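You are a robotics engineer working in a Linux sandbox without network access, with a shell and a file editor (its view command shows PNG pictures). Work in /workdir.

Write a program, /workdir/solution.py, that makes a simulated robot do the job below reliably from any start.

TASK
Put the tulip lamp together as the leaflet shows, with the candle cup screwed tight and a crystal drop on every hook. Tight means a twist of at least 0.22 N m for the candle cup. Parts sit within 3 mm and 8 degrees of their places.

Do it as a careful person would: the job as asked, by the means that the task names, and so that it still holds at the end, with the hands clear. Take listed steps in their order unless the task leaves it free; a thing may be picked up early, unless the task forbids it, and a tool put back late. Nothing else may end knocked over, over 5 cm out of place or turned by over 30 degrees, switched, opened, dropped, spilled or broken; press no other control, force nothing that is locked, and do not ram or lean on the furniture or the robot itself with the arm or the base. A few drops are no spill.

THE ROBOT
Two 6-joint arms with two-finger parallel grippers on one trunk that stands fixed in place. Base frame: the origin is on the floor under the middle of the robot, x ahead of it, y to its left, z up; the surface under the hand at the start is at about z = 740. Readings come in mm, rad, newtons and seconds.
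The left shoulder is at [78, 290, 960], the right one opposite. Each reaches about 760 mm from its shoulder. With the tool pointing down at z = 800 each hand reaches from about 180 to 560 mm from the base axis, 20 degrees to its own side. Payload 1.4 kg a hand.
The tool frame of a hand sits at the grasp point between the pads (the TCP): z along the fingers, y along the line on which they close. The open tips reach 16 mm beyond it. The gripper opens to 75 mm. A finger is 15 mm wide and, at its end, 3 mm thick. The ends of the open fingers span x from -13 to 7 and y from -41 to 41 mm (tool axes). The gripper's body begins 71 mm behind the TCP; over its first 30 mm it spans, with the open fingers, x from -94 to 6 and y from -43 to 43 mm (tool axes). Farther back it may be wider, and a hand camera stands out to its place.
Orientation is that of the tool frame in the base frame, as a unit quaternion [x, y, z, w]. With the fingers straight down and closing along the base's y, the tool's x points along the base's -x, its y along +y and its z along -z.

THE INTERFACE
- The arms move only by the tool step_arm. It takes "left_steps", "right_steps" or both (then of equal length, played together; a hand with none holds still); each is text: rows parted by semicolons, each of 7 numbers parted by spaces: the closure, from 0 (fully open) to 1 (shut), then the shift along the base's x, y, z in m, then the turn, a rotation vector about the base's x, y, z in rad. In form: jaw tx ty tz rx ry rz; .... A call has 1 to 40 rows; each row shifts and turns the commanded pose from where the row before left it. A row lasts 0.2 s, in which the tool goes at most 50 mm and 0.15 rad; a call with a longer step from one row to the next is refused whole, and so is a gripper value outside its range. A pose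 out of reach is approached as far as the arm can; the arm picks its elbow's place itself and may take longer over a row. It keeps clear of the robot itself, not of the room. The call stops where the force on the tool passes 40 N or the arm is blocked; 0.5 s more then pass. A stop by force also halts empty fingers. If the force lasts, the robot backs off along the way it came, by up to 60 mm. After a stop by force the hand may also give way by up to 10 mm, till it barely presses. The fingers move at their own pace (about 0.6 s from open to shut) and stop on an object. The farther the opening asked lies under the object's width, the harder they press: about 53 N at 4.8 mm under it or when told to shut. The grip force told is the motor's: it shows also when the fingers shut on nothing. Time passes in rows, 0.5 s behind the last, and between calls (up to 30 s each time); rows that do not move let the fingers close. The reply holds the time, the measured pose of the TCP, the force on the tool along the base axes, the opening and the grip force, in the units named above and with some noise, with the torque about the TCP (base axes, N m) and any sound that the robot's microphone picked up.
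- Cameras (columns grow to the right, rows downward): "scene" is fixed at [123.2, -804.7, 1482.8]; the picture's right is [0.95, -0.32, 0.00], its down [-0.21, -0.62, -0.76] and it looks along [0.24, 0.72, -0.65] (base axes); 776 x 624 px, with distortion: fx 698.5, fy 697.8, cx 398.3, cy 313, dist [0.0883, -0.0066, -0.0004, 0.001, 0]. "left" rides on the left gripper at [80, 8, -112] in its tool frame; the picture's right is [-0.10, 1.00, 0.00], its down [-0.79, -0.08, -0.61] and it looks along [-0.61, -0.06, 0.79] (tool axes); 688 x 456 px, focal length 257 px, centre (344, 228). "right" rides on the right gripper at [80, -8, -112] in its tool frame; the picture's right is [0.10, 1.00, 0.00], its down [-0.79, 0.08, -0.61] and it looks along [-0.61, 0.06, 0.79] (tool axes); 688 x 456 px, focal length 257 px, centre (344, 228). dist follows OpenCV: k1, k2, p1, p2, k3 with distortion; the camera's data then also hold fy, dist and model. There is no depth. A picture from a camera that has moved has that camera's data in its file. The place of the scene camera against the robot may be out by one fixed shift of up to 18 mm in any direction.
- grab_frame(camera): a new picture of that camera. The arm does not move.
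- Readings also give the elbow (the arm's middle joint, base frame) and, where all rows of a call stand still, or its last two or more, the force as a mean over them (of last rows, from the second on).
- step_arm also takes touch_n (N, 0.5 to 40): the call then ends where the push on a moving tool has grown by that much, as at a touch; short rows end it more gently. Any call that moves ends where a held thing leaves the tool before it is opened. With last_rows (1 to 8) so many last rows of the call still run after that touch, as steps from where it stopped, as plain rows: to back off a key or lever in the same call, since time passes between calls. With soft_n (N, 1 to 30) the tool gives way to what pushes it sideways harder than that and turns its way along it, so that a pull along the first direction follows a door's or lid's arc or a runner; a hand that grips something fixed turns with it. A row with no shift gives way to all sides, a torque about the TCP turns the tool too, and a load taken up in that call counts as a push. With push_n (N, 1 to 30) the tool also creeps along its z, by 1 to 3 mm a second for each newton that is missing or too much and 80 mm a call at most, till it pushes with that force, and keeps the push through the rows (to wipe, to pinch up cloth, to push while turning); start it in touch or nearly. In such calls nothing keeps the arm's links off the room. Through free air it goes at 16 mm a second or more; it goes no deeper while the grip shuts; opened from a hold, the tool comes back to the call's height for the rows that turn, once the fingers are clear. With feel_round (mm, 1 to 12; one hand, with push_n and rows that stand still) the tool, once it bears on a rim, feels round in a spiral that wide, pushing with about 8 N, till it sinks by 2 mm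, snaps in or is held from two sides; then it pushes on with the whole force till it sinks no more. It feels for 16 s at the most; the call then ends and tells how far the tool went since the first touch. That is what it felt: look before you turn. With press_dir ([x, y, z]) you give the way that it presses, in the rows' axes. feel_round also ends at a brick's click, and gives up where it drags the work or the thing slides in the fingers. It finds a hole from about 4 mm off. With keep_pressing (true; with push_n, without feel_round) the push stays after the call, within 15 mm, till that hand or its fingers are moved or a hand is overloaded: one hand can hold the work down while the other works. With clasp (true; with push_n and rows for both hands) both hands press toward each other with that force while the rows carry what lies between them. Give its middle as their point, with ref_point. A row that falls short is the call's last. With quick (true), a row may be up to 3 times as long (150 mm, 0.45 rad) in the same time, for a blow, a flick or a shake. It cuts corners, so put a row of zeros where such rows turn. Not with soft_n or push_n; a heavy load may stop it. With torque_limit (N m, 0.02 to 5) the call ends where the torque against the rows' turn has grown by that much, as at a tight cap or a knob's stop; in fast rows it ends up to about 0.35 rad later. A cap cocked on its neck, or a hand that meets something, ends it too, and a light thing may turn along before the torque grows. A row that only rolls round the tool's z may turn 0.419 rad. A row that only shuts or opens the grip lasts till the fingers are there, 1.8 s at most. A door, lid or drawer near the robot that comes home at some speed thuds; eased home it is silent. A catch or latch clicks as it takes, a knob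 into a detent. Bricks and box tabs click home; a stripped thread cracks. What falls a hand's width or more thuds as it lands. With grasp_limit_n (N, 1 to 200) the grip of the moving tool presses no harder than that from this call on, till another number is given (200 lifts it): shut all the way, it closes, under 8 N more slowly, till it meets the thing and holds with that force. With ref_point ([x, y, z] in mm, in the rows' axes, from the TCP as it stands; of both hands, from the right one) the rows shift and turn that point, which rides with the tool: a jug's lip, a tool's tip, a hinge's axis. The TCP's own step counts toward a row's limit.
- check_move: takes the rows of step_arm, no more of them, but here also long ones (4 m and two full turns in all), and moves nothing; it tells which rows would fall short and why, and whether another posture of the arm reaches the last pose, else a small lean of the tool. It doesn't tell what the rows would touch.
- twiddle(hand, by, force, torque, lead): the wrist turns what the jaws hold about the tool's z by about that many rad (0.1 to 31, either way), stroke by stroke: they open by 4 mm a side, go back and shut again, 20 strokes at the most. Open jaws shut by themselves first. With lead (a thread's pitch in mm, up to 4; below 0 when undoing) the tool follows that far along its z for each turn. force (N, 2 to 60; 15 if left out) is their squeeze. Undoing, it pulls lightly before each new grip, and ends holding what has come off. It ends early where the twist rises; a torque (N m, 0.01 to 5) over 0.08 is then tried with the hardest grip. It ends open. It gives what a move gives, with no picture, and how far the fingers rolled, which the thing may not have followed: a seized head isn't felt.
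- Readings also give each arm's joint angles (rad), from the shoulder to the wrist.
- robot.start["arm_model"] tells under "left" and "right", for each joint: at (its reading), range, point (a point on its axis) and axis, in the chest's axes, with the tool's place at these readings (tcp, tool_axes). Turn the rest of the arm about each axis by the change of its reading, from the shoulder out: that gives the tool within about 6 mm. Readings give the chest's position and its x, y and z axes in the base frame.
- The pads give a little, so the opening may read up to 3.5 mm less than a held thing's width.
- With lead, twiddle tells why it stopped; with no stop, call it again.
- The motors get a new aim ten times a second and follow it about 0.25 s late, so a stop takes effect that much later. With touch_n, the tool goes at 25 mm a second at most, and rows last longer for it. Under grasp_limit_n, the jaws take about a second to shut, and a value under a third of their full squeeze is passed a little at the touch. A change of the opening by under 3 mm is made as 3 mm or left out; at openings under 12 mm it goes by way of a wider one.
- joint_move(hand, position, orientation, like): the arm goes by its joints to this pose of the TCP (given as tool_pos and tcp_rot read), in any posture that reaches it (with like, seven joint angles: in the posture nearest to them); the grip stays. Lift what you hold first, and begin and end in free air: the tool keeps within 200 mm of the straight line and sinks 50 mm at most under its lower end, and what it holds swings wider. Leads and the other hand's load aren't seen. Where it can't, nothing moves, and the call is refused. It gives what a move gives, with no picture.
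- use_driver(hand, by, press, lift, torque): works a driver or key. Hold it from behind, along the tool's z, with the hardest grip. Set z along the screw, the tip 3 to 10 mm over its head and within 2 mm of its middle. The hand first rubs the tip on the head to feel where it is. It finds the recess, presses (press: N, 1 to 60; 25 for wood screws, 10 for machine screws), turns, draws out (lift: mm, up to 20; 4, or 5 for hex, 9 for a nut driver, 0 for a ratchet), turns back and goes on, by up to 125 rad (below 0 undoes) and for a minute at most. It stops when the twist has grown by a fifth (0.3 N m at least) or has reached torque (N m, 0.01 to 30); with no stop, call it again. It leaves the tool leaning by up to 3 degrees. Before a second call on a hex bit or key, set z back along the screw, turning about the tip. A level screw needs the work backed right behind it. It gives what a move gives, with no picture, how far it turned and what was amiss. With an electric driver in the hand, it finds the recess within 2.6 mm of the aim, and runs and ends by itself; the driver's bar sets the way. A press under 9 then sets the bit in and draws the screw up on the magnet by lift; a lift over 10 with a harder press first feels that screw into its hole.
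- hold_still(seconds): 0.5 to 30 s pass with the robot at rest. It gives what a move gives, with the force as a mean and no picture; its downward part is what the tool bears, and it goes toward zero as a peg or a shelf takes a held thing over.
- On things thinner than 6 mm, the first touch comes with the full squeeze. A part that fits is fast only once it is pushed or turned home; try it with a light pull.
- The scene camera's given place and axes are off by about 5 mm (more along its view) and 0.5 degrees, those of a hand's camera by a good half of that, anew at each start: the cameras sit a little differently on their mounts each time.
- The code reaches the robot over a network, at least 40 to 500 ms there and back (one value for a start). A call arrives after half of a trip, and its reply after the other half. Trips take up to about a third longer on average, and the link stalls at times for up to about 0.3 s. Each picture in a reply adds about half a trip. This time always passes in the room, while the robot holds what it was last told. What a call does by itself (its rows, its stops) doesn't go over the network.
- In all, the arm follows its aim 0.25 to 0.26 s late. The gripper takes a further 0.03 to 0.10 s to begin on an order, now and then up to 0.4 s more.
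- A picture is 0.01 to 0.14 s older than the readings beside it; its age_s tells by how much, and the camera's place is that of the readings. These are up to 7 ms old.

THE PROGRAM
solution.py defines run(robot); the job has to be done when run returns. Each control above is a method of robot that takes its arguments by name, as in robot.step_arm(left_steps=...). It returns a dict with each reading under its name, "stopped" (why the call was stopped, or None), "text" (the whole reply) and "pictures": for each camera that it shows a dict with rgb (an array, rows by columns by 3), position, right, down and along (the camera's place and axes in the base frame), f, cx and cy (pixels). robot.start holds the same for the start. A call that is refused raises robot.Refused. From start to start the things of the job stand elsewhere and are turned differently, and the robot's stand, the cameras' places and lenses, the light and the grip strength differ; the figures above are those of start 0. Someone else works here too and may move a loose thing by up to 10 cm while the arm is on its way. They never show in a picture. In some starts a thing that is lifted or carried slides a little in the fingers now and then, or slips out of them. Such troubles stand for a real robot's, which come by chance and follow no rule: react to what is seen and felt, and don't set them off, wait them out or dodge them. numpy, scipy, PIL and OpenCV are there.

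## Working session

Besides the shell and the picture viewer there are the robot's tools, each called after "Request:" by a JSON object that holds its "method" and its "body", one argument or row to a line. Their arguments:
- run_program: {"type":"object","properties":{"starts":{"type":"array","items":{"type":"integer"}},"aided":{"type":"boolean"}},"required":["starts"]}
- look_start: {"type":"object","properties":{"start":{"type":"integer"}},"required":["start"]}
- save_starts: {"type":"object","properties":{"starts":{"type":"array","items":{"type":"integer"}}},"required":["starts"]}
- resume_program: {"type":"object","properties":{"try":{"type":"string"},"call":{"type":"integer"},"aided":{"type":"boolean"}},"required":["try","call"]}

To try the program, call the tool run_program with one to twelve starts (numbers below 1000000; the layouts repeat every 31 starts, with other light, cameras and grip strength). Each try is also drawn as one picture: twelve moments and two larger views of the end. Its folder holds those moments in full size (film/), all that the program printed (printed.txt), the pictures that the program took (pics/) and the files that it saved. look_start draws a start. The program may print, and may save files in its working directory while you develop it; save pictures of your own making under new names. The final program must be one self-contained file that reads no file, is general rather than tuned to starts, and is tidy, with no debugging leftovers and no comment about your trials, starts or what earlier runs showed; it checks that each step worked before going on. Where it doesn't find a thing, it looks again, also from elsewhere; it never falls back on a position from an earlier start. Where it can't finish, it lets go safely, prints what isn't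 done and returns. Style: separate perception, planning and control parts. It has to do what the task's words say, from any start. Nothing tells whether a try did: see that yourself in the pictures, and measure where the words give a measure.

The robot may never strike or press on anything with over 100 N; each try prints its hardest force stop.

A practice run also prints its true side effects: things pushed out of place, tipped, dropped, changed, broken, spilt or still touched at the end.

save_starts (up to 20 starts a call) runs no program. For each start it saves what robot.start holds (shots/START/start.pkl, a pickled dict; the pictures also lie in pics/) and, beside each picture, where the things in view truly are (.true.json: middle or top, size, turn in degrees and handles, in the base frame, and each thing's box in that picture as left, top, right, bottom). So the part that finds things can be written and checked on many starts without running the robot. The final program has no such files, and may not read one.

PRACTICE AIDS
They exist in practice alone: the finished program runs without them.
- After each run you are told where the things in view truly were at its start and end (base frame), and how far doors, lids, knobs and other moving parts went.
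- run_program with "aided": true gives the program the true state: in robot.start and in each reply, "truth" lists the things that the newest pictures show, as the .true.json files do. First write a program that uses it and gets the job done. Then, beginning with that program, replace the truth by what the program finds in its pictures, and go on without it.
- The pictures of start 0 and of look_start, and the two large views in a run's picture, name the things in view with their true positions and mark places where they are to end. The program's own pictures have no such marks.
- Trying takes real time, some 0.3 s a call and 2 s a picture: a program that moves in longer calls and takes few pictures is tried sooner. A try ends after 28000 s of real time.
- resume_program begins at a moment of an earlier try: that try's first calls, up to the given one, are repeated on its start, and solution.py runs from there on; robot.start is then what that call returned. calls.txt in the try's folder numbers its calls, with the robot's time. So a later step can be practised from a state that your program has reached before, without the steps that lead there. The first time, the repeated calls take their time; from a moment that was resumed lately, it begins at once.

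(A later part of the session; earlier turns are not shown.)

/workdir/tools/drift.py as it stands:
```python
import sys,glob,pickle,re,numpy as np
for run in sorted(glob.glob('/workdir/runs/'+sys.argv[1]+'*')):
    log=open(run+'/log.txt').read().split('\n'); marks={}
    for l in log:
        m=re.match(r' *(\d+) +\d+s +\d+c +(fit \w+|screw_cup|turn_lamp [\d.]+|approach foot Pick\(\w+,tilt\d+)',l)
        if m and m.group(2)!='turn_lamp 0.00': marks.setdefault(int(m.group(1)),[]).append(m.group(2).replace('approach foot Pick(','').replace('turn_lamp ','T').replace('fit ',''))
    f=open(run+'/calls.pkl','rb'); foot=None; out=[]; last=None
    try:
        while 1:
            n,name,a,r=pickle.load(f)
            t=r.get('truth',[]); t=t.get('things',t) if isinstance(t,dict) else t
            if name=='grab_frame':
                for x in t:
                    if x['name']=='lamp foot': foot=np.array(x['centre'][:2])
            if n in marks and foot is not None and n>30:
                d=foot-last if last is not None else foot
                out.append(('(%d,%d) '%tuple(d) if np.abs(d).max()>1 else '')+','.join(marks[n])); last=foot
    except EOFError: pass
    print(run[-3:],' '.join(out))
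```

```bash
cd /workdir && tools/endstate 049 && python3 tools/drift.py 049 2>&1 | tail -30; grep -h '!!\|UNFORESEEN' runs/049_*/log.txt
```

```text
049_start313  509  1087s  290c  stem:1/820/0 dish:0/877/0 candle:0/943/0 shade:1/964/0 cup:0/900/0 drops [57, 58, 58, 58, 58, 59]
     429 Trouble: the candle doesn't sit in its place | 505 The lamp is together.  
049_start315  467   983s  271c  stem:1/820/0 dish:0/877/0 candle:1/943/0 shade:1/964/0 cup:0/900/0 drops [57, 58, 58, 58, 58, 58]
     463 The lamp is together.  
049_start319  518  1092s  284c  stem:0/820/0 dish:0/877/0 candle:0/943/0 shade:1/964/0 cup:0/900/0 drops [57, 58, 58, 58, 58, 58]
     514 The lamp is together.  
049_start323  505  1189s  196c  stem:1/820/0 dish:1/877/0 candle:0/943/0 shade:1/964/0 cup:0/900/0 drops [57, 58, 58, 58, 58, 59]
     501 The lamp is together.  
049_start325  457  1013s  223c  stem:1/820/0 dish:0/877/0 candle:0/943/0 shade:1/964/0 cup:0/900/0 drops [57, 58, 58, 58, 59, 59]
     453 The lamp is together.  
049_start328  525  1186s  174c  stem:1/820/0 dish:1/877/0 candle:0/943/0 shade:1/964/0 cup:0/900/0 drops [57, 58, 58, 58, 58, 59]
     89 Trouble: the dish slipped out | 522 The lamp is together.  
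049_start329  483  1190s  354c  stem:0/820/0 dish:0/877/0 candle:0/943/0 shade:1/964/0 cup:0/900/0 drops [58, 58, 58, 58, 59, 59]
     479 The lamp is together.  
049_start330  485  1143s  276c  stem:0/820/0 dish:1/877/0 candle:1/943/0 shade:1/964/0 cup:0/900/0 drops [57, 57, 57, 58, 59, 59]
     481 The lamp is together.  
049_start333  463  1155s  417c  stem:1/820/0 dish:1/877/0 candle:1/943/0 shade:1/964/0 cup:0/900/0 drops [57, 58, 58, 58, 58, 59]
     459 The lamp is together.  
049_start340  504  1066s  284c  stem:1/820/0 dish:0/877/0 candle:1/943/0 shade:1/964/0 cup:0/900/0 drops [57, 58, 58, 58, 58, 58]
     54 Trouble: the lamp has been moved | 500 The lamp is together.  
313 (458,-57) stem dish cup screw_cup,right,tilt15 (-3,5) T2.09,right,tilt15 (5,-9) T1.05,right,tilt0 T1.57,right,tilt0 (-1,7) right,tilt0 (2,-3) candle candle shade
315 (492,-124) stem dish cup screw_cup,right,tilt15 (-5,9) T3.14,right,tilt15 (6,-12) candle shade
319 (584,131) stem dish cup screw_cup,left,tilt30 (6,19) T1.05,left,tilt30 (-5,-10) T1.05,left,tilt30 (2,-9) T1.05,left,tilt30 (-4,11) T1.05,left,tilt30 (3,-5) T1.05,left,tilt30 (3,-6) candle shade
323 (477,226) stem dish cup screw_cup,left,tilt0 (-2,8) T1.05,left,tilt0 (3,-8) T2.09,left,tilt0 (-3,3) T2.09,left,tilt0 (3,2) candle shade
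325 (547,163) stem dish cup screw_cup,left,tilt30 (10,-1) T2.09,left,tilt30 (-9,-5) T2.09,left,tilt30 (4,9) candle shade
328 (416,358) stem dish dish cup screw_cup,left,tilt0 (6,5) T1.05,left,tilt0 (-8,-4) T1.05,left,tilt0 T1.57,left,tilt0 (-2,4) T1.05,left,tilt0 T1.05,left,tilt0 (4,-5) candle shade
329 (397,127) stem dish cup screw_cup,left,tilt0 (-18,6) T2.09,left,tilt0 (18,-6) T1.05,left,tilt0 T1.05,left,tilt0 (-2,0) T1.05,left,tilt0 candle shade
330 (397,109) stem dish cup screw_cup,left,tilt0 T1.05,left,tilt0 T1.05,left,tilt0 T1.05,left,tilt0 (-1,2) T1.05,left,tilt0 (5,-3) T1.05,left,tilt0 (-2,2) candle shade
333 (476,-68) stem dish cup screw_cup,right,tilt15 (-5,8) T2.09,right,tilt15 (4,-6) T2.09,right,tilt15 (3,3) candle shade
340 (387,149) stem (5,89) stem dish cup screw_cup,left,tilt0 T1.05,left,tilt0 T1.05,left,tilt0 (2,-2) T1.05,left,tilt0 (0,3) T1.05,left,tilt0 T1.05,left,tilt0 (1,2) candle shade
 429   945s  260c  !! fit the candle doesn't sit in its place
  89   194s   41c     !! follow the dish slipped out
  89   194s   41c    !! pick_up the dish slipped out
  89   194s   41c   !! bring the dish slipped out
  89   194s   41c  !! fit the dish slipped out
  54   116s   83c   !! enter the lamp has been moved
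  54   116s   83c  !! fit the lamp has been moved
```

```bash
cd /workdir && cat src/70_skills.py
```

```text
# ======================================================================
# Skills: moving, looking, taking and leaving
# ======================================================================

# Where the left hand looks over the table from, and where it rests: x, y, z, then heading and tilt in degrees.
SURVEY = [(300, 170, 1010, -30, 8), (440, 330, 1000, -20, 20), (330, 330, 1040, 12, 14), (250, 400, 1000, -10, 5)]
SECOND_SURVEY = [(470, 150, 1050, -25, 30), (520, 300, 1060, 10, 35), (400, 460, 1020, 5, 20), (290, 260, 980, -45, 0)]
RESTS = [SURVEY[-1], (215, 460, 1040, 35, 10), (420, 440, 1100, 15, 40), (130, 490, 1060, 70, 10), (480, 300, 1130, 0, 55)]
GRIP_FORCES = {"candle": 20, "drop": 25}                         # N; the other parts get the full squeeze


def posture_at(hand, stop):
    x, y, z, azimuth, tilt = stop
    return hand.kinematics.joints(pose((x, y * hand.side, z), tool_axes(azimuth * DEG * hand.side, tilt * DEG)))


def posture(hand, tool):
    q = hand.posture_for(tool)
    if hand.kinematics.slack(q) < -0.02:
        raise Trouble(f"the {hand.name} arm can't reach there")
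    return q


class Worker:
    """What the robot can do with any of the things."""

    def __init__(self, robot):
        self.place = Workplace(robot)
        self.planner = Planner(self.place)
        self.motion = Motion(robot, self.place.hands)
        self.handled = []                                       # what has been taken hold of in the present step
        self.evidence = 0.4                                     # the share of an outline that has to show

    # ---- moving

    def travel(self, hand, *tools):
        """Go to the first of these poses through free air. The other arm makes way for all of them."""
        other, postures = self.place.other(hand), [posture(hand, tool) for tool in tools]
        needed = [solid for q in postures for solid in arm_solids(hand, q, hand.opening, load_of(hand))]
        if min(gap(a, b, ARM_GUARD) for a in needed for b in present_solids(other)) < 12 or not self.go(hand, postures[0]):
            self.park(other, needed)
            if not self.go(hand, postures[0]):
                raise Trouble(f"the {hand.name} arm has no free way")

    def go(self, hand, q, room=0.0, keep_off=()):
        """Go round everything as it stands to a posture, if that has this much room. Returns whether it did."""
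        beside = present_solids(self.place.other(hand))
        if Clearance(self.place, hand, hand.opening, load_of(hand), other_arm=beside + list(keep_off))(q, room) < room:
            return False
        if joint_distance(hand.q, q) < 0.02:
            return True
        path = route(Clearance(self.place, hand, hand.opening, load_of(hand), other_arm=beside), q)
        if path is not None and self.motion.follow(hand, path, 150.0 if hand.held else 220.0):
            raise Trouble(f"the {hand.name} arm was stopped on its way")
        return path is not None

    def park(self, hand, keep_off=()):
        """Put a hand out of the way, unless it has a load, which is to stay over the table. Returns whether it did."""
        return not hand.held and any(self.go(hand, posture_at(hand, stop), 12, keep_off) for stop in RESTS)

    def reach(self, hand, *tools, speed=80.0, free=True):
        """Take the tool along straight lines. Unless it moves `free`, it goes on pressing at the end."""
        path = []
        for start, end in zip((hand.tool(),) + tools, tools):
            path += [posture(hand, tool) for tool in straight(start, end)]
        if self.motion.follow(hand, path, speed, free):
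            raise Trouble(f"the {hand.name} hand met something")

    def withdraw(self, hand, distance=STANDOFF):
        self.reach(hand, drawn_back(hand, hand.tool(), distance))

    def open_to(self, hand, opening):
        """Set the empty fingers' opening, after drawing them back from whatever they would meet."""
        now, then = (Clearance(self.place, hand, each)(hand.q) for each in (hand.opening, opening))
        if then < min(now - 1, 6):
            self.withdraw(hand, 35)
        self.motion.jaws(hand, opening)

    def trim(self, hand, point, target, way, tolerance, nudges=5):
        """Nudge the wrist till a point of the tool frame lies on the line through `target` along `way`."""
        across, drive = np.eye(3) - np.outer(way, way), self.motion.drives[hand]
        bias = drive.bias
        for count in range(nudges + 1):
            here = apply(hand.tool(), point)
            error = across @ (target - here)
            if np.linalg.norm(error) < tolerance:
                return
            if np.linalg.norm(error) < 8 and count < nudges:
                change = np.linalg.lstsq(across @ hand.point_jacobian(here)[:, 3:5], error, rcond=None)[0]
                self.motion.nudge(hand, np.r_[0, 0, 0, np.clip(change, -0.012, 0.012), 0])
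        drive.bias = bias                                       # the hand is probably in touch with something

    # ---- looking

    def views_from(self, stops):
        """What each empty hand's camera sees from those of the stops that it can get to, and the scene."""
        views = []
        for hand in self.place.hands:
            self.park(self.place.other(hand))
            views += [self.place.view(hand) for stop in stops if not hand.held and self.go(hand, posture_at(hand, stop), 20)]
        return views + [self.place.view()]

    def survey(self):
        """Look over the whole table."""
        place, pictures = self.place, self.motion.robot.start["pictures"]
        views = []
        if place.table is None:
            views = [place.view(hand, pictures[hand.name]) for hand in place.hands] + [place.view(None, pictures["scene"])]
            for hand, view in zip(place.hands, views):
                place.gauge_camera(hand, view)
        for hand in place.hands:
            self.motion.jaws(hand, 0)
        for hand in place.hands:
            self.park(hand)
            place.gauge_camera(hand, place.view(hand))
        for stops in (SURVEY, SECOND_SURVEY):
            views += self.views_from(stops)
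            place.survey(views)
            if set(LOOKS) <= set(place.things):
                return
        missing = [kind for kind in LOOKS if kind not in place.things and kind not in ("leaflet", "block")]
        if missing:
            raise Trouble("not in sight: " + ", ".join(missing))

    def look(self, hands, wanted):
        """Bring the estimate up to date from these hands' cameras, above all of one thing. Returns each thing's support."""
        place = self.place
        place.unsettle()
        views = [place.view(hand) for hand in hands]
        support = place.refine(views)
        found = [name for name in place.strays(support, wanted) if place.search_nearby(name, views, support[name])]
        found += [hand for hand in hands if hand.held and support[hand.held.name].share() < 0.58
                  and place.search_in_hand(hand, views, support[hand.held.name])]
        support = place.refine(views) if found or place.search_beside(wanted, views, support[wanted]) else support
        return place.refine(views) if place.search_turn(views, support["hooks"]) else support

    def sees(self, name, *hands):
        """Whether a look with these hands' cameras, else with both, shows a thing where it is taken to be."""
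        return self.look(hands or self.place.hands, name)[name].sure(self.evidence + 0.07 * (kind_of(name) == "drop"))

    def watch(self, hand, points, way):
        """Put the other hand where its camera sees these points from the side, while this one goes its way."""
        other, tool = self.place.other(hand), self.tool_with(hand, way.goal)
        later = (arm_solids(hand, posture(hand, tool), hand.opening, load_of(hand))
                 + arm_solids(hand, posture(hand, drawn_back(hand, tool, 35)), hand.hold.opening))
        sight = np.mean(points, axis=0) - apply(hand.tool(), CAMERA_PLACE)
        q = self.planner.viewpoint(other, np.array(points), present_solids(hand), later, sight)
        if q is not None:
            self.go(other, q)

    def views_of(self, point):
        """What the cameras see, at one time, of the table round a point."""
        place = self.place
        points = np.r_[point[:2], TABLE_Z + 30] + 100 * np.array([level(k * np.pi / 2) for k in range(4)] + [0 * UP])
        unknown = [(Shape(box((-150, -150, 0), (150, 150, 50)), spacing=40.0), upright(*point[:2]))]
        for hand in [hand for hand in place.hands if not hand.held]:
            q = self.planner.viewpoint(hand, points, present_solids(place.other(hand)), unknown, slope=25 * DEG)
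            if q is None or not self.go(hand, q):
                self.park(hand)
        return [place.view(hand) for hand in place.hands] + [place.view()]

    def seek(self, name):
        """Find a thing again, near where it was last or else anywhere, and whatever it has knocked over."""
        place, last = self.place, self.place.pose(name)[:3, 3]
        for stops in (None, SURVEY, SECOND_SURVEY):
            views = self.views_from(stops) if stops else self.views_of(last)
            for other in place.strays(place.refine(views), name):
                if other != name:
                    place.relocate(other, views, place.pose(other)[:3, 3])
            if place.relocate(name, views, None if stops else last):
                place.refine(views)
                return
        raise Trouble(f"the {name} is nowhere to be seen")

    # ---- taking

    def pick_up(self, errand, holds=None):
        """Take a part and lift it clear, unless it is held already. Returns the hand."""
        place, name = self.place, errand.name
        if place.holder(name):
            return place.holder(name)
        self.handled.append(name)
        for _ in range(4):
            pick = self.planner.pick(errand, holds)[1]
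            if pick is None:
                raise Trouble(f"the {name} is out of reach")
            tool = place.pose(name) @ pick.tool
            place.failed_approaches.append((pick.hand, tool))
            if self.approach(name, pick, [shifted(tool, 30 * UP)]):
                self.close_on(name, pick)
                place.failed_approaches.pop()
                self.lift(pick.hand)
                return pick.hand
        raise Trouble(f"the {name} keeps being moved")

    def approach(self, name, pick, onward=()):
        """Bring the open fingers round a thing. Returns False if it has been moved."""
        place, (hand, hold, on_part) = self.place, pick
        planned = place.pose(name)
        tool, hand.hold = planned @ on_part, hold
        self.open_to(hand, hold.opening)
        self.travel(hand, drawn_back(hand, tool), tool, *onward)
        for distance in (14, 0, 14, 0):
            if not self.sees(name, hand):
                raise Trouble(f"the {name} isn't where it was")
            if np.linalg.norm((place.pose(name) @ on_part - planned @ on_part)[:3, 3]) > 12:
                self.reach(hand, drawn_back(hand, tool))
                return False
            tool = place.pose(name) @ on_part
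            self.reach(hand, drawn_back(hand, tool, distance))
            if distance == 0:
                self.trim(hand, np.zeros(3), tool[:3, 3], tool[:3, 2], 1.8, nudges=3)
                miss = apply(inverse(tool), hand.tool()[:3, 3])
                if np.hypot(*miss[:2]) < 5 and miss[2] > -4.5:
                    return True
        raise Trouble(f"the fingers don't get round the {name}")

    def close_on(self, name, pick):
        place, (hand, hold, on_part) = self.place, pick
        self.motion.jaws(hand, 0, GRIP_FORCES.get(kind_of(name), 200))
        if not hand.grips():
            raise Trouble(f"the fingers missed the {name}")
        grip = inverse(hand.tool()) @ place.pose(name)
        grip[1, 3] -= (grip @ on_part)[1, 3]
        hand.held = place.things[name]
        place.attach(name, hand.frame, hold.scoop @ grip, loose(1.0, 0.02))

    def lift(self, hand):
        """Raise what a hand holds till it is free, and see that it has come along."""
        name = hand.held.name
        for _ in range(2):
            self.reach(hand, drawn_in(hand, shifted(hand.tool(), self.planner.rise_to_clear(name) * UP)))
            if not self.sees(name, hand):
                raise Trouble(f"the {name} doesn't sit in the hand as it should")
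            if self.planner.rise_to_clear(name) < 18:
                return

    # ---- leaving

    @staticmethod
    def tool_with(hand, T):
        """The tool's pose at which what it holds has this one."""
        return T @ inverse(hand.held.frame.local())

    def carry(self, errand, hand):
        """Bring what a hand holds to the start of the best way to its place. Returns that way."""
        way = self.planner.put(errand, hand, hand.held.frame.local(), hand.hold.opening)[1]
        if way is None:
            self.put_aside(hand)
            raise Trouble(f"the {errand.name} has to be taken anew")
        self.travel(hand, self.tool_with(hand, way.start), self.tool_with(hand, way.goal))
        return way

    def let_go(self, hand, parent, spread):
        """Open the fingers, take the thing as resting on `parent`, and draw back."""
        place, name = self.place, hand.held.name
        T = place.pose(name)
        if parent is None:
            place.stand(name, T, 3.0)
        else:
            place.attach(name, place.things[parent].frame, inverse(place.pose(parent)) @ T, spread)
        hand.held = None
        self.motion.jaws(hand, hand.hold.opening)
        self.motion.relax(hand)
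        self.withdraw(hand, 35)

    def set_down(self, errand, hand):
        """Leave what a hand holds on the table or in the rack."""
        way = self.carry(errand, hand)
        self.look([hand], errand.name)
        self.reach(hand, self.tool_with(hand, way.start), speed=40.0)
        self.reach(hand, self.tool_with(hand, shifted(way.goal, -1.5 * UP)), speed=40.0, free=False)
        self.let_go(hand, "rack" if "rack" in errand.met else None, loose(1.5, 0.05))
        if not self.sees(errand.name, hand):
            raise Trouble(f"the {errand.name} isn't where it was put")

    def make_handy(self, name):
        """If a part can't be taken for the lamp as it is, make room round it, or put it down nearer, upright or turned."""
        planner = self.planner
        for _ in range(5):
            if self.place.holder(name) or planner.pick_to_fit(name)[1]:
                return
            errand = planner.fetching(name) if planner.can_lift(name) else planner.clearing(name)
            if errand is None:
                break
            self.run_errand(errand)
        raise Trouble(f"the {name} is out of reach")

    def run_errand(self, errand):
        self.set_down(errand, self.pick_up(errand, self.planner.holds_for(errand.name, far=True)))

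    def put_aside(self, hand):
        errand = self.planner.aside(hand)
        if errand is None:
            raise Trouble(f"there is nowhere to put the {hand.held.name}")
        self.set_down(errand, hand)

    def back_out(self):
        """Free the hands from whatever they were at."""
        for hand in self.place.hands:
            self.motion.bear_down(hand, 0)
            if hand.held:
                way = self.planner.way_out(hand.held.name)
                self.reach(hand, *(drawn_in(hand, self.tool_with(hand, T)) for T in way), speed=40.0)
            elif hand.hold:
                self.motion.jaws(hand, max(hand.hold.opening, hand.opening))
                if Clearance(self.place, hand, hand.opening)(hand.q) < 12:
                    self.withdraw(hand)
```

```bash
cd /workdir && cat tools/lg tools/ev; grep -n "" runs/049_start313/log.txt | awk '$2>=405 && $2<=470' | cut -c1-260 | head -120
```

```text
#!/bin/bash
# lg run tail [extra grep -v patterns]
r=$1; n=$2; shift 2; a=(); for p in "$@"; do a+=(-e "$p"); done
grep -v -e nudge -e jaws -e " search " -e '^    [ ~^]*[~^]' -e 'in g$' -e 'try: r=f' "${a[@]}" /workdir/runs/$r*/log.txt | sed "s/| drop . eye r5[78].*//; s/ bias.*F\[/ F[/" | tail -$n | cut -c1-${W:-190}
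#!/bin/bash
# ev run fromcall count: events without the small moves
awk -v n=$2 '$1+0>=n' /workdir/runs/$1*/log.txt | grep -v -e nudge -e ' follow ' -e jaws -e ' park ' -e 'trim' -e '!! \(bring\|fit\|hang\|pick_up\|recover\)' -e back_out -e 'search foot True' -e 'seek foot' -e 'relocate foot True' -e ' bring ' | sed "s/ | \(stem\|cup\|candle\)\[ *-\?0\.[0-9] .*//; s/| drop . eye r5[678].*//; s/ \+[0-9]\+s \+[0-9]\+c//" | head -$3 | cut -c1-${W:-200}
502: 405   907s  253c     follow L miss[-0.7 -0.3  1.2] q[ 1 -4  2  2  2 -2] bias[ 2  4 -2  9  2  2] load[0 0 0 0] F[-2  1  0] 
503: 405   907s  253c     trim L 0.55
504: 406   910s  253c    jaws L (0, 20) -> 19.1
505: 407   911s  253c    follow L miss[-1.7  0.5 -2.4] q[ 0 -2 10 -4  0  0] bias[2 3 1 8 2 2] load[11  7  3 -1] F[ 3 -1  0] 
506: 408   911s  253c    look L sh:70/200 ca:61/84 | candle[201.1 225.3  33.6] lean1.5 TRUE c[201. 226.] z33.0 t2 ft0
507: 408   911s  253c   park R [..14]
508: 409   916s  253c    follow R miss[-0.9 -0.9 -0.2] q[-4 -2  3 -1  1 -4] bias[-4 -2 11 -8  0 -5] load[0 0 0 0] F[0 1 0] 
509: 410   921s  253c   follow L miss[ 0.8 -2.   2.5] q[  3   4 -12   4   4  -2] bias[ 3  4 -3  9  3  1] load[10  9  4  0] F[-1  0  0] 
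510: 410   921s  253c   watch L [..4] Way0.0
511: 411   926s  255c    follow R miss[-3.1  0.4 -0.4] q[  4 -11   6   8   2   5] bias[-2 -6 14 -5  1 -4] load[0 0 0 0] F[0 0 1] 
512: 411   926s  255c  enter candle L -2.97 arr
513: 413   926s  256c    search_in_hand INHAND candle False 0.54
514: 413   926s  256c   look LR fo:73/1517 di:76/917 le:84/196 cu:77/425 ca:53/117 dr4:72/157 dr5:82/153 ho:77/733 | candle[ -0.7   3.6 196.6] lean1.0 TRUE c[-1.  4.] z196.0 t1 ft0
515: 414   928s  256c   follow L miss[0.9 0.2 0.4] q[ -1  -1   6 -11   2   1] bias[ 3  4 -3  5  3  2] load[10  8  4  0] F[0 0 0] 
516: 416   928s  256c   look LR fo:74/1562 di:75/976 le:84/187 cu:76/411 ca:59/120 dr4:73/157 dr5:84/153 ho:77/754 | candle[ -1.5  -0.5 186.7] lean0.3 TRUE c[-1.  0.] z186.0 t0 ft0
517: 417   931s  256c    nudge [-5.9  7.2] [-1.8 -1.4  1.  -7.8  3.9 -1.3]
518: 417   931s  256c   trim L 0.45
519: 419   931s  257c    search_in_hand INHAND candle False 0.57
520: 419   931s  257c   look LR fo:75/1539 di:76/941 le:84/188 cu:74/423 ca:57/120 dr4:75/157 dr5:84/153 ho:78/735 | candle[  0.6  -0.7 188.1] lean0.7 TRUE c[1. 0.] z188.0 t0 ft0
521: 419   931s  257c   trim L 0.42
522: 420   934s  257c   follow L miss[0.8 0.5 0.1] q[-2  2 -4  3 -1 -2] bias[ 3  4 -3  7  6  2] load[10  8  4  0] F[-2  1  0] 
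523: 422   934s  258c    search_in_hand INHAND candle True 0.54
524: 422   934s  259c   look LR fo:74/1652 di:75/1080 le:82/180 cu:73/397 ca:66/98 dr4:74/157 dr5:80/181 ho:78/828 | candle[ -0.1  -0.  180.1] lean1.4 TRUE c[1. 0.] z172.0 t2 ft0
525: 423   938s  259c  follow L miss[ -3.9   4.2 -11. ] q[-1  4 15 13 -1  0] bias[ 3  4 -3  7  6  2] load[10  8  4  0] F[-2  2  6] 
526: 424   941s  259c  follow L miss[ -7.2   7.2 -23.8] q[-1 18 14 44 -2  0] bias[ 3  4 -3  7  6  2] load[10  9  4  0] F[-3  2  6] 
527: 424   941s  259c  let_go L foot [..6]
528: 425   942s  259c   jaws L (48,) -> 48.1
529: 427   945s  259c   follow L miss[ 1.4 -1.2  4.8] q[  0  -2 -11   4   1   1] bias[ 3  3 -7  8  6  2] load[0 0 0 0] F[0 0 0] 
530: 429   945s  260c  look LR fo:71/2137 di:73/1458 le:81/173 cu:74/362 dr2:70/164 dr4:76/234 dr5:80/273 dr6:77/170 ho:75/1171 | candle[  9.3  -9.2 169.6] lean6.2 TRUE c[0. 0.] z163.0 t0 ft0 | drop 6 eye r58.2 side1.6 z-1.3 lean1.6 c[-50.7  30. ] z61.6 TRUE c
531: 429   945s  260c  !! fit the candle doesn't sit in its place
532: 429   945s  260c PRINT Trouble: the candle doesn't sit in its place
533: 429   945s  260c recover candle
534: 429   945s  260c  back_out
535: 430   947s  260c   jaws L (48.1,) -> 48.1
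536: 431   948s  260c   jaws R (30,) -> 29.6
537: 431   948s  260c  seek candle
538: 432   953s  260c   follow L miss[ 1.1 -0.2 -1.5] q[ -2  10 -13   5  -5  -4] bias[  3   7 -11  10   4   0] load[0 0 0 0] F[-2  1 -1] 
539: 433   957s  261c   follow R miss[0.1 1.  0.8] q[ 3 -2  0 -2  1  0] bias[-1 -7 13 -6  1 -4] load[0 0 0 0] F[-1  0  0] 
540: 436   957s  268c    search foot True [449. -54.]
541: 436   957s  268c   relocate foot True [449. -54. 740.]
542: 436   957s  269c    search candle False 
543: 436   957s  269c   relocate candle True [449. -54. 915.]
544: 436   957s  270c  seek foot
545: 439   957s  276c    search foot True [449. -55.]
546: 439   957s  276c   relocate foot True [449. -55. 740.]
547: 439   957s  277c fit candle
548: 439   957s  277c  bring candle
549: 439   957s  277c   make_handy candle
550: 439   957s  277c   pick_up candle
551: 439   957s  277c    approach candle Pick(right,tilt35,az0) [..1]
552: 440   976s  277c     jaws R (48,) -> 47.7
553: 440   976s  277c     park L [..18]
554: 441   980s  278c      follow L miss[ 1.2 -0.3 -1.4] q[ -1  -3   7 -11  -4   5] bias[ 3  6 -9  6  3  2] load[0 0 0 0] F[1 0 0] 
555: 442   983s  278c     follow R miss[-1.8  1.1  0.3] q[ 5 -3  2  2  2  6] bias[ 1 -8 14 -5  2 -2] load[0 0 0 0] F[-1  0 -1] 
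556: 443   983s  278c     look R fo:75/572 di:80/295 cu:73/186 ho:79/204 | candle[  0.4   0.3 174.1] lean1.3 TRUE c[0. 0.] z163.0 t0 ft0 | drop 6 eye r58.3 side1.4 z-1.4 lean1.6 c[-50.6  29.9] z60.8 TRUE c[-50.  30.] z62.0 t2 ft0
557: 444   986s  278c     follow R miss[-1.1 -0.7 -2.6] q[-1  3  1  6 -1  3] bias[ 1 -7 15 -3  2 -2] load[0 0 0 0] F[0 0 0] 
558: 445   986s  278c     look R fo:73/571 di:76/253 cu:73/219 ho:76/152 | candle[  0.3   0.4 174.1] lean1.2 TRUE c[0. 0.] z163.0 t0 ft0 | drop 6 eye r58.1 side1.4 z-1.4 lean1.6 c[-50.5  30. ] z60.9 TRUE c[-50.  30.] z62.0 t2 ft0
559: 446   988s  278c     follow R miss[1.4 0.8 3. ] q[ 1 -2 -4 -3  4 -1] bias[ 1 -8 15 -4  2 -2] load[0 0 0 0] F[0 0 0] 
560: 447   989s  278c      nudge [-12.    0.2] [  0.8  -0.4   0.3 -11.2  -0.3  -1.6]
561: 447   989s  278c     trim R 0.57
562: 448   992s  278c    jaws R (0, 20) -> 19.1
563: 449   993s  278c    follow R miss[-0.4 -1.  -0.5] q[-2  0  0  4 -3 -1] bias[ 1 -8 14 -3  2 -2] load[9 7 2 0] F[-1  0  0] 
564: 450   993s  279c    look R fo:71/367 cu:67/222 ca:65/86 ho:81/74 | candle[ -0.6   0.3 196.6] lean0.9 TRUE c[0. 1.] z187.0 t1 ft0
565: 451   996s  279c   follow R miss[ 0.6  0.2 -0.8] q[  0  -1   7 -10  -2  -5] bias[ 0 -8 17 -7  1 -3] load[9 7 2 0] F[0 0 1] 
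566: 451   996s  279c   watch R [..4] Way0.0
567: 452  1001s  280c    follow L miss[-3.1 -2.  -0.1] q[ 5 -4  0  7 -9 -1] bias[ 4  4 -9  8  0  1] load[0 0 0 0] F[ 1  1 -1] 
568: 452  1001s  280c  enter candle R -2.79 arr
569: 454  1001s  281c   look LR fo:76/1056 di:79/672 cu:71/371 ca:59/123 ho:81/475 | candle[ -0.3   0.1 197.2] lean0.1 TRUE c[0. 0.] z190.0 t0 ft0
570: 455  1003s  281c   follow R miss[-0.9  0.1 -0.7] q[ 0  0  1  2 -2  3] bias[ 0 -8 17 -6  1 -3] load[9 7 2 0] F[1 0 0] 
571: 457  1003s  281c   look LR fo:78/1093 di:80/722 cu:76/358 ca:78/134 ho:84/517 | candle[  1.   -0.1 181.3] lean0.2 TRUE c[1. 0.] z180.0 t0 ft0
572: 458  1006s  281c    nudge [ 2.5 -2.6] [-0.1 -1.3  2.2 -1.  -3.6 -0.5]
573: 458  1006s  281c   trim R 0.41
574: 459  1008s  281c   follow R miss[ 0.3  0.6 -6.9] q[ 1 16 -1  0  1  0] bias[ 0 -8 17 -3  2 -3] load[9 7 2 0] F[-2 -2  2] 
575: 461  1008s  282c   look LR fo:78/1089 di:79/719 cu:77/357 ca:80/133 ho:82/512 | candle[  0.3   0.6 180. ] lean0.1 TRUE c[1. 1.] z179.0 t0 ft0
576: 462  1011s  282c   follow R miss[-0.2  0.7 -0. ] q[ 1  3 -5  5 -4 -2] bias[ 0 -8 17 -3  2 -3] load[9 7 2 0] F[0 1 1] 
577: 464  1011s  282c   look LR fo:77/1204 di:78/815 cu:77/376 ca:72/84 ho:79/578 | candle[  0.2  -0.  164.2] lean0.4 TRUE c[0. 0.] z164.0 t0 ft0
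578: 465  1013s  282c  follow R miss[ 0.6 -0.1 -1.6] q[-1  4 -1 -1  1  3] bias[ 0 -8 17 -3  2 -3] load[9 7 2 0] F[-2  0  0] 
579: 465  1013s  282c  let_go R foot [..6]
580: 466  1014s  282c   jaws R (48,) -> 48.1
581: 468  1017s  282c   follow R miss[ 0.6 -0.4  2.9] q[-1 -8  3 -6  2  0] bias[  0 -10  17  -6   2  -3] load[0 0 0 0] F[2 1 0] 
582: 470  1017s  283c  look LR fo:79/1348 di:80/847 cu:79/336 ho:81/609 | candle[ -0.3  -0.2 162.9] lean0.1 TRUE c[0. 0.] z163.0 t0 ft0 | drop 6 eye r57.9 side1.4 z-1.5 lean1.7 c[-50.4  29.9] z61.0 TRUE c[-50.  30.] z62.0 t2 ft0
583: 470  1017s  283c fit shade
584: 470  1017s  283c  bring shade
585: 470  1017s  283c   make_handy shade
586: 470  1017s  284c   pick_up shade
587: 470  1017s  284c    approach shade Pick(left,tilt38,az-55) [..1]
```

```bash
cd /workdir && cat src/40_world.py
```

```text
# ======================================================================
# Perception: the state of the workplace
# ======================================================================

def standing(shift, turn=0.0):
    """The spread of a thing that stands on the table."""
    return (shift, shift, 0, 0, 0, turn)


def lying(shift):
    """The spread of a thing that lies on the table, in axes that stand under it."""
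    return (shift, shift, 1.5, 0.06, 0.06, 0.2)


def loose(shift, turn):
    return (shift,) * 3 + (turn,) * 3


def rest_tilts(name):
    """The tilts at which a thing can rest on the table."""
    return [0] * (name in LOOKS) + FALLEN.get(kind_of(name), [])


def best_supported(fits):
    """The best of some (pose, support) pairs."""
    return max(fits, key=lambda fit: fit[1].weight(), default=(None, Support(0, 0)))


def convincing(name, T, support):
    """Whether a thing that was searched for is really there. The many edges of a drop often meet others by chance."""
    if kind_of(name) == "drop":
        return support.found > 0.45 * support.total + 15
    return support.found >= 15 and support.share() > (0.4 if rest_tilt(name, T) else 0.33)


def at_hook(hook, attitude, eye=HOOK[1] - (0, EYE_PLAY)):
    """The pose of a drop whose eye is at this (r, z) in a hook's frame."""
    return hook @ pose((eye[0], 0, eye[1]), attitude) @ pose(-EYE_HEIGHT * UP)


def frozen(item):
    """A copy of a body or view that no fit moves."""
    item = copy(item)
    item.frame = Frame(item.frame.world())
    if isinstance(item, View):
        item.screens = [frozen(screen) for screen in item.screens]
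    else:
        item.fitted = False
    return item


class Workplace:
    """Keeps one consistent estimate of the arms, the cameras and the things."""

    LANDMARKS = ("foot", "dish", "stem", "cup", "shade", "candle")
    DRIFT = 0.03                # the share of its prior spread that each unknown regains per look

    def __init__(self, robot):
        self.robot = robot
        self.hands = [Hand(name, robot.start) for name in HANDS]
        self.scene_camera = Frame(camera_pose(robot.start["pictures"]["scene"]), loose(12, 0.012))
        self.belief = Belief()
        self.things = {}
        self.table = None
        self.failed_approaches = []     # hands and poses at which they got no hold

    def other(self, hand):
        return self.hands[1 - self.hands.index(hand)]

    def pose(self, name):
        return self.things[name].frame.world()

    def carried_by(self, name):
        """The names of the things that rest on this one."""
        return [body.name for body in self.things.values() if body.frame.parent is self.things[name].frame]

    def family(self, name):
        """The names of a thing and of all that it bears."""
        names = [name]
        for each in names:
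            names += self.carried_by(each) if each in self.things else []
        return names

    def loose_parts(self, but_for):
        return [name for name in SEATS if name != but_for and self.things[name].frame.parent is None]

    def holder(self, name):
        return next((hand for hand in self.hands if hand.held and hand.held.name == name), None)

    def hook(self, number, turn=0.0):
        """A hook's pose, which lies on the dish's axis with x along the hook."""
        return self.pose("dish") @ upright(0, 0, number * 60 * DEG + turn, 0)

    def hook_near(self, drop):
        return round(heading(apply(inverse(self.pose("dish")) @ drop, EYE_HEIGHT * UP)) / DEG / 60) % 6

    def is_threaded(self, name):
        """Whether a hook passes through a drop's eye."""
        T = self.pose(name)
        r, side, z = apply(inverse(self.hook(self.hook_near(T))) @ T, EYE_HEIGHT * UP)
        return r < HOOK[2, 0] - 2 and np.hypot(side, z - np.interp(r, *HOOK.T)) < EYE_PLAY + 2

    def unhung(self):
        return [name for name in self.things if kind_of(name) == "drop" and name not in self.carried_by("dish")]

    def free_hooks(self, but_for=None):
        return sorted(set(range(6)) - {self.hook_near(self.pose(name)) for name in self.carried_by("dish") if name != but_for})

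    def free_holes(self, but_for=None):
        taken = [self.things[name].frame.local()[:3, 3] for name in self.carried_by("rack") if name != but_for]
        return [pose(hole) for hole in RACK_HOLES if all(np.linalg.norm(each - hole) > 20 for each in taken)]

    def imagined(self):
        """A copy in which things can be moved about at will."""
        place, frames = copy(self), {body.frame: copy(body.frame) for body in self.things.values()}
        for frame in frames.values():
            frame.parent = frames.get(frame.parent, frame.parent)
        place.things = {name: Body(name, body.shape, frames[body.frame]) for name, body in self.things.items()}
        return place

    # ---- what rests on what

    def stand(self, name, T, doubt=25.0):
        """Enter a thing as standing or lying on the table about there."""
        if rest_tilt(name, T):
            self.attach(name, None, T, lying(doubt), pose(apply(T, SHAPES[kind_of(name)].middle)))
        else:
            spread = standing(doubt, 0.2 if name in ("dish", "rack", "leaflet", "block", "foot") else 0)
            self.attach(name, None, upright(T[0, 3], T[1, 3], heading(T[:, 0])), spread)

    def attach(self, name, parent, local, spread, axes=None):
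        body = self.things.setdefault(name, Body(name, SHAPES[kind_of(name)], Frame(local)))
        body.frame.seat(local, spread, parent, axes)

    def hang(self, name, number, turn):
        """Enter a drop as hanging on a hook."""
        local = at_hook(upright(0, 0, number * 60 * DEG, 0), rotation(UP * turn))
        self.attach(name, self.things["dish"].frame, local, (2, 2, 2, 0.05, 0.05, 0.2))

    def loosen(self, name, spread, axes=None):
        """Allow for a thing having shifted on what carries it."""
        frame = self.things[name].frame
        frame.seat(frame.local(), spread, frame.parent, axes)

    def unsettle(self):
        """Allow for held things sliding in the fingers, and for fallen ones rolling."""
        for name, body in self.things.items():
            if self.holder(name):
                swings = (0.008,) * 3 if kind_of(name) == "drop" else (0.015, 0.04, 0.015)
                self.loosen(name, (1.5, 0.4, 1.5) + swings, np.eye(4))
            elif body.frame.parent is None and rest_tilt(name, self.pose(name)):
                self.stand(name, self.pose(name), 4.0)

    # ---- pictures

    def view(self, hand=None, picture=None):
        """A picture from a hand's camera, or from the scene camera, with what may hide things in it."""
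        camera = hand.name if hand else "scene"
        picture = picture or self.robot.grab_frame(camera=camera)["pictures"][camera]
        view = View(picture, hand.calibration.camera_frame(hand.frame.parent) if hand else self.scene_camera)
        view.screens = [Body("trunk", shape, Frame(T), fitted=False) for shape, T in TRUNK_SCREENS]
        for each in self.hands:
            view.screens += each.screens() + ([] if each is hand else each.link_screens())
        return view

    def _commit(self, fit):
        lasting = [self.scene_camera.unknowns] + [body.frame.unknowns for body in self.things.values()]
        fit.commit(lasting + [unknowns for hand in self.hands for unknowns in hand.calibration.lasting()])
        self.belief.covariance += self.DRIFT ** 2 * np.eye(len(self.belief.covariance))
        for hand in self.hands:
            hand.calibration.narrow_ranges()

    def gauge_camera(self, hand, view):
        """Learn how a hand's camera sits on its mount from the edges of the fingers."""
        view = copy(view)
        view.screens = []
        fingers = Body(hand.name, finger_borders(hand.opening), Frame(np.eye(4), loose(0.2, 0), view.frame.parent))
        self._commit(Fit([view], [fingers], self.belief).run((10, 6, 3, 2)))

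    def hook_support(self, fit):
        """The support of what shows the dish's turn: its hooks and the drops on them."""
        dish, drops = ([body for body in fit.bodies if body.name in names] for names in (["dish"], self.family("dish")[1:]))
        return Support(*np.add(fit.support(*dish, beyond=HOOK[0, 0] + 2), fit.support(*drops)))

    def refine(self, views, reaches=(9, 5, 3, 2)):
        """Fit everything to these views, but for things that aren't where they should be.

        Returns the support of each thing together with what it bears, and that of the hooks.
        """
        bodies = [copy(body) for body in self.things.values()]
        fit = Fit(views, bodies, self.belief).run(reaches)
        own, hooks = {body.name: fit.support(body) for body in bodies}, self.hook_support(fit)

        def whole(name):
            return Support(*np.sum([own[each] for each in self.family(name)], axis=0))
        astray = [each for name in own if whole(name).doubtful() for each in self.family(name)]
        if astray:
            fit.undo()
            for body in bodies:
                body.fitted = body.name not in astray
            fit = Fit(views, bodies, self.belief).run(reaches)
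            own.update({body.name: fit.support(body) for body in bodies if body.fitted})
        self._commit(fit)
        return dict({name: whole(name) for name in own}, hooks=hooks)

    def best_pose(self, name, poses, spread, views, axes=None, by_hooks=False):
        """Of the fits of a thing and what it bears that begin at these poses, the pose and support of the best."""
        views = [frozen(view) for view in views]
        others = [frozen(body) for body in self.things.values() if body.name not in self.family(name)]
        results = []
        for T in poses:
            frame = Frame(T, spread, axes=axes)
            bodies = [Body(name, SHAPES[kind_of(name)], frame)] + [
                Body(each, self.things[each].shape, Frame(inverse(self.pose(name)) @ self.pose(each), parent=frame))
                for each in self.family(name)[1:]]
            fit = Fit(views, bodies + others).run((14, 7, 3, 2))
            results.append((frame.world(), self.hook_support(fit) if by_hooks else fit.support(*bodies)))
        return best_supported(results)

    def best_turn(self, name, T, views):
        """The pose near this one, of the dish or of the lamp, at which the hooks show best, and their support."""
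        poses = [T @ upright(0, 0, turn * DEG, 0) for turn in range(-25, 30, 10)]
        return self.best_pose(name, poses, standing(3, 0.1), views, by_hooks=True)

    # ---- finding things on the table

    def find(self, name, views, near, tilt, z=TABLE_Z):
        """The likeliest pose of a thing that rests at this tilt, anywhere or near a place, with its support."""
        kind = kind_of(name)
        reach, spacing = (190, 5.0) if tilt and kind != "drop" else (130, 4.0)
        grid = (Grid((170, -660), (1060, 660), 6.0 if tilt else 8.0, z) if near is None
                else Grid(near[:2] - reach, near[:2] + reach, spacing, z))
        others = [body for body in self.things.values() if body.name not in self.family(name)]
        poses = [seen.pose for seen in find_on_table(views, kind, grid, self.table, others, 12, tilt)]
        if tilt and poses:
            spins = [upright(0, 0, spin * DEG, 0) for spin in ((0, 45, 90, 135) if kind == "drop" else (0,))]
            tries = [T @ upright(0, 0, turn, 0) @ resting(kind, tilt) @ spin for T in poses[:2] for turn in (0, np.pi) for spin in spins]
            return self.best_pose(name, tries, lying(25), views, poses[0])
        if name in self.things and name in ("foot", "rack"):
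            old, period = heading(self.pose(name)[:, 0]), LOOKS[name].period
            poses = [upright(*T[:2, 3], old + (wrap(heading(T[:, 0]) - old, period) if period else 0)) for T in poses]
        if kind in ("leaflet", "block"):
            return self.best_pose(name, [T @ upright(0, 0, turn, 0) for T in poses[:4] for turn in (0, -0.13, 0.13)],
                                  standing(25, 0.2), views)
        return self.best_pose(name, poses[:2], standing(25, 0.2), views)

    def search(self, name, views, near=None, tilts=(0,), rival=Support(0, 0)):
        """Look for a thing that rests on the table at one of these tilts, and enter it if it shows better than a rival."""
        levels = [TABLE_Z] + [TABLE_Z + RACK_HEIGHT] * (kind_of(name) == "drop")
        T, support = best_supported(self.find(name, views, near, tilt, z) for tilt in tilts for z in levels)
        if not convincing(name, T, support) or support.share() < rival.share() + 0.08:
            return False
        self.stand(name, self.best_turn(name, T, views)[0] if "dish" in self.family(name) else T, 8.0)
        return True

    def seats(self, name):
        """The poses, on each thing that can bear it, in which a part may be."""
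        if kind_of(name) != "drop":
            turn = heading((inverse(self.pose("foot")) @ self.pose(name))[:, 0])
            return {"foot": [upright(0, 0, turn, z) for z in np.arange(SEATS[name], ENTRIES[name], 7)]} if name in SEATS else {}
        holes = [hole @ rotated for hole in self.free_holes(name) for rotated in
                 [upright(0, 0, spin * DEG, 0) for spin in (0, 45, 90, 135)]
                 + [pose(R=rotation(0.22 * level(k * np.pi / 2))) for k in range(4)]]
        return {"rack": holes, "dish": [at_hook(upright(0, 0, k * 60 * DEG, 0), np.eye(3)) for k in self.free_hooks(name)]}

    def relocate(self, name, views, near=None):
        """Look for a thing wherever it may have got to, and enter it where it shows best."""
        rival = Support(0, 0)
        for parent, poses in self.seats(name).items():
            T, support = self.best_pose(name, [self.pose(parent) @ each for each in poses], (2, 2, 3, 0.1, 0.1, 0.3), views)
            if support.sure() and convincing(name, T, support) and support.weight() > rival.weight():
                self.attach(name, self.things[parent].frame, inverse(self.pose(parent)) @ T, loose(1.5, 0.03))
                rival = support
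        return self.search(name, views, near, rest_tilts(name), rival) or rival.sure()

    def search_nearby(self, name, views, before):
        """Look for a thing that shows badly round its place; if there is no trace of it, it may have fallen over."""
        T, gone = self.pose(name), before.total > 60 and before.share() < 0.12
        return self.search(name, views, T[:3, 3], rest_tilts(name) if gone else [rest_tilt(name, T)], before)

    def search_beside(self, name, views, before):
        """If little shows of a standing thing, one of its edges may have been taken for another: try it to each side."""
        T = self.pose(name)
        if self.things[name].frame.parent or rest_tilt(name, T) or before.total > 250 or before.share() > 0.7:
            return False
        T, support = self.best_pose(name, [shifted(T, 5 * level(k * np.pi / 3)) for k in range(6)], standing(3), views)
        if support.found < 1.2 * before.found + 5:
            return False
        self.stand(name, T, 2.0)
        return True

    def strays(self, support, wanted=None):
        """The things on the table that are missing from their places, or that bear a wanted thing which isn't seen well."""
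        return [name for name, body in self.things.items() if body.frame.parent is None
                and (support[name].doubtful() or wanted in self.family(name) and not support[wanted].sure())]

    def search_turn(self, views, before):
        """If the lamp's hooks show badly, look for a turn at which they do far better, and enter it."""
        if "dish" not in self.family("foot") or before.total < 50 or before.share() > 0.45:
            return False
        T, support = self.best_turn("foot", self.pose("foot"), views)
        if support.found < 25 or support.share() < before.share() + 0.3:
            return False
        self.stand("foot", T, 2.0)
        return True

    def search_in_hand(self, hand, views, before):
        """Look for a held thing that may have slid or swung in the fingers."""
        name, tool = hand.held.name, hand.tool()
        slips = [(0, 0, sink) for sink in range(0, 36, 7)] + [(0, 0.2, 2), (0, -0.2, 2), (0.13, 0, 0), (-0.13, 0, 0)]
        poses = [shifted(turned(self.pose(name), tool[:3, :3] @ (roll, swing, 0), tool[:3, 3]), -sink * UP)
                 for roll, swing, sink in slips]
        T, support = self.best_pose(name, poses, (4, 0.6, 4, 0.08, 0.15, 0.04), views, tool)
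        if not support.sure(max(before.share() + 0.1, 0.4)) or support.found < before.found + 12:
            return False
        self.attach(name, hand.frame, inverse(tool) @ T, loose(1.0, 0.02))
        return True

    def _align(self, views):
        """Move the cameras till the sightings of each landmark fall on one place."""
        grid, matches = Grid((170, -660), (900, 660), 8.0), []
        for kind in self.LANDMARKS:
            sightings = find_on_table(views, kind, grid, self.table, self.things.values(), 45)
            if len(sightings) >= 2:
                self.stand(kind, sightings[0].pose)
                middle = np.tile(SHAPES[kind].middle * UP, (2, 1))
                matches += [Match(view, self.things[kind], middle, np.eye(2), view.project(apply(T, middle))[0],
                                  np.full(2, 0.15 * score ** 2)) for view, T, score in sightings]
        fit = Fit(views, list(self.things.values()), self.belief)
        fit.matches = matches
        for scale in (20, 12, 8, 5, 3, 2, 2):
            fit.step(scale)
        return fit.run((7, 4, 2))

    def survey(self, views):
        """Find the things, and how the arms and cameras are off, from views all over the table."""
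        self.things, self.table = {}, TableTop(views)
        aligned = self._align(views)
        self.things, self.table = {}, TableTop(views)
        for kind in LOOKS:
            self.search(kind, views)
        self.enter_drops()
        self._commit(Fit(views, list(self.things.values()), self.belief, aligned).run((5, 3, 2)))

    def enter_drops(self):
        if "rack" in self.things:
            for k, hole in enumerate(RACK_HOLES):
                self.attach(f"drop {k + 1}", self.things["rack"].frame, pose(hole), (0.7, 0.7, 0, 0.02, 0.02, 0.05))
```

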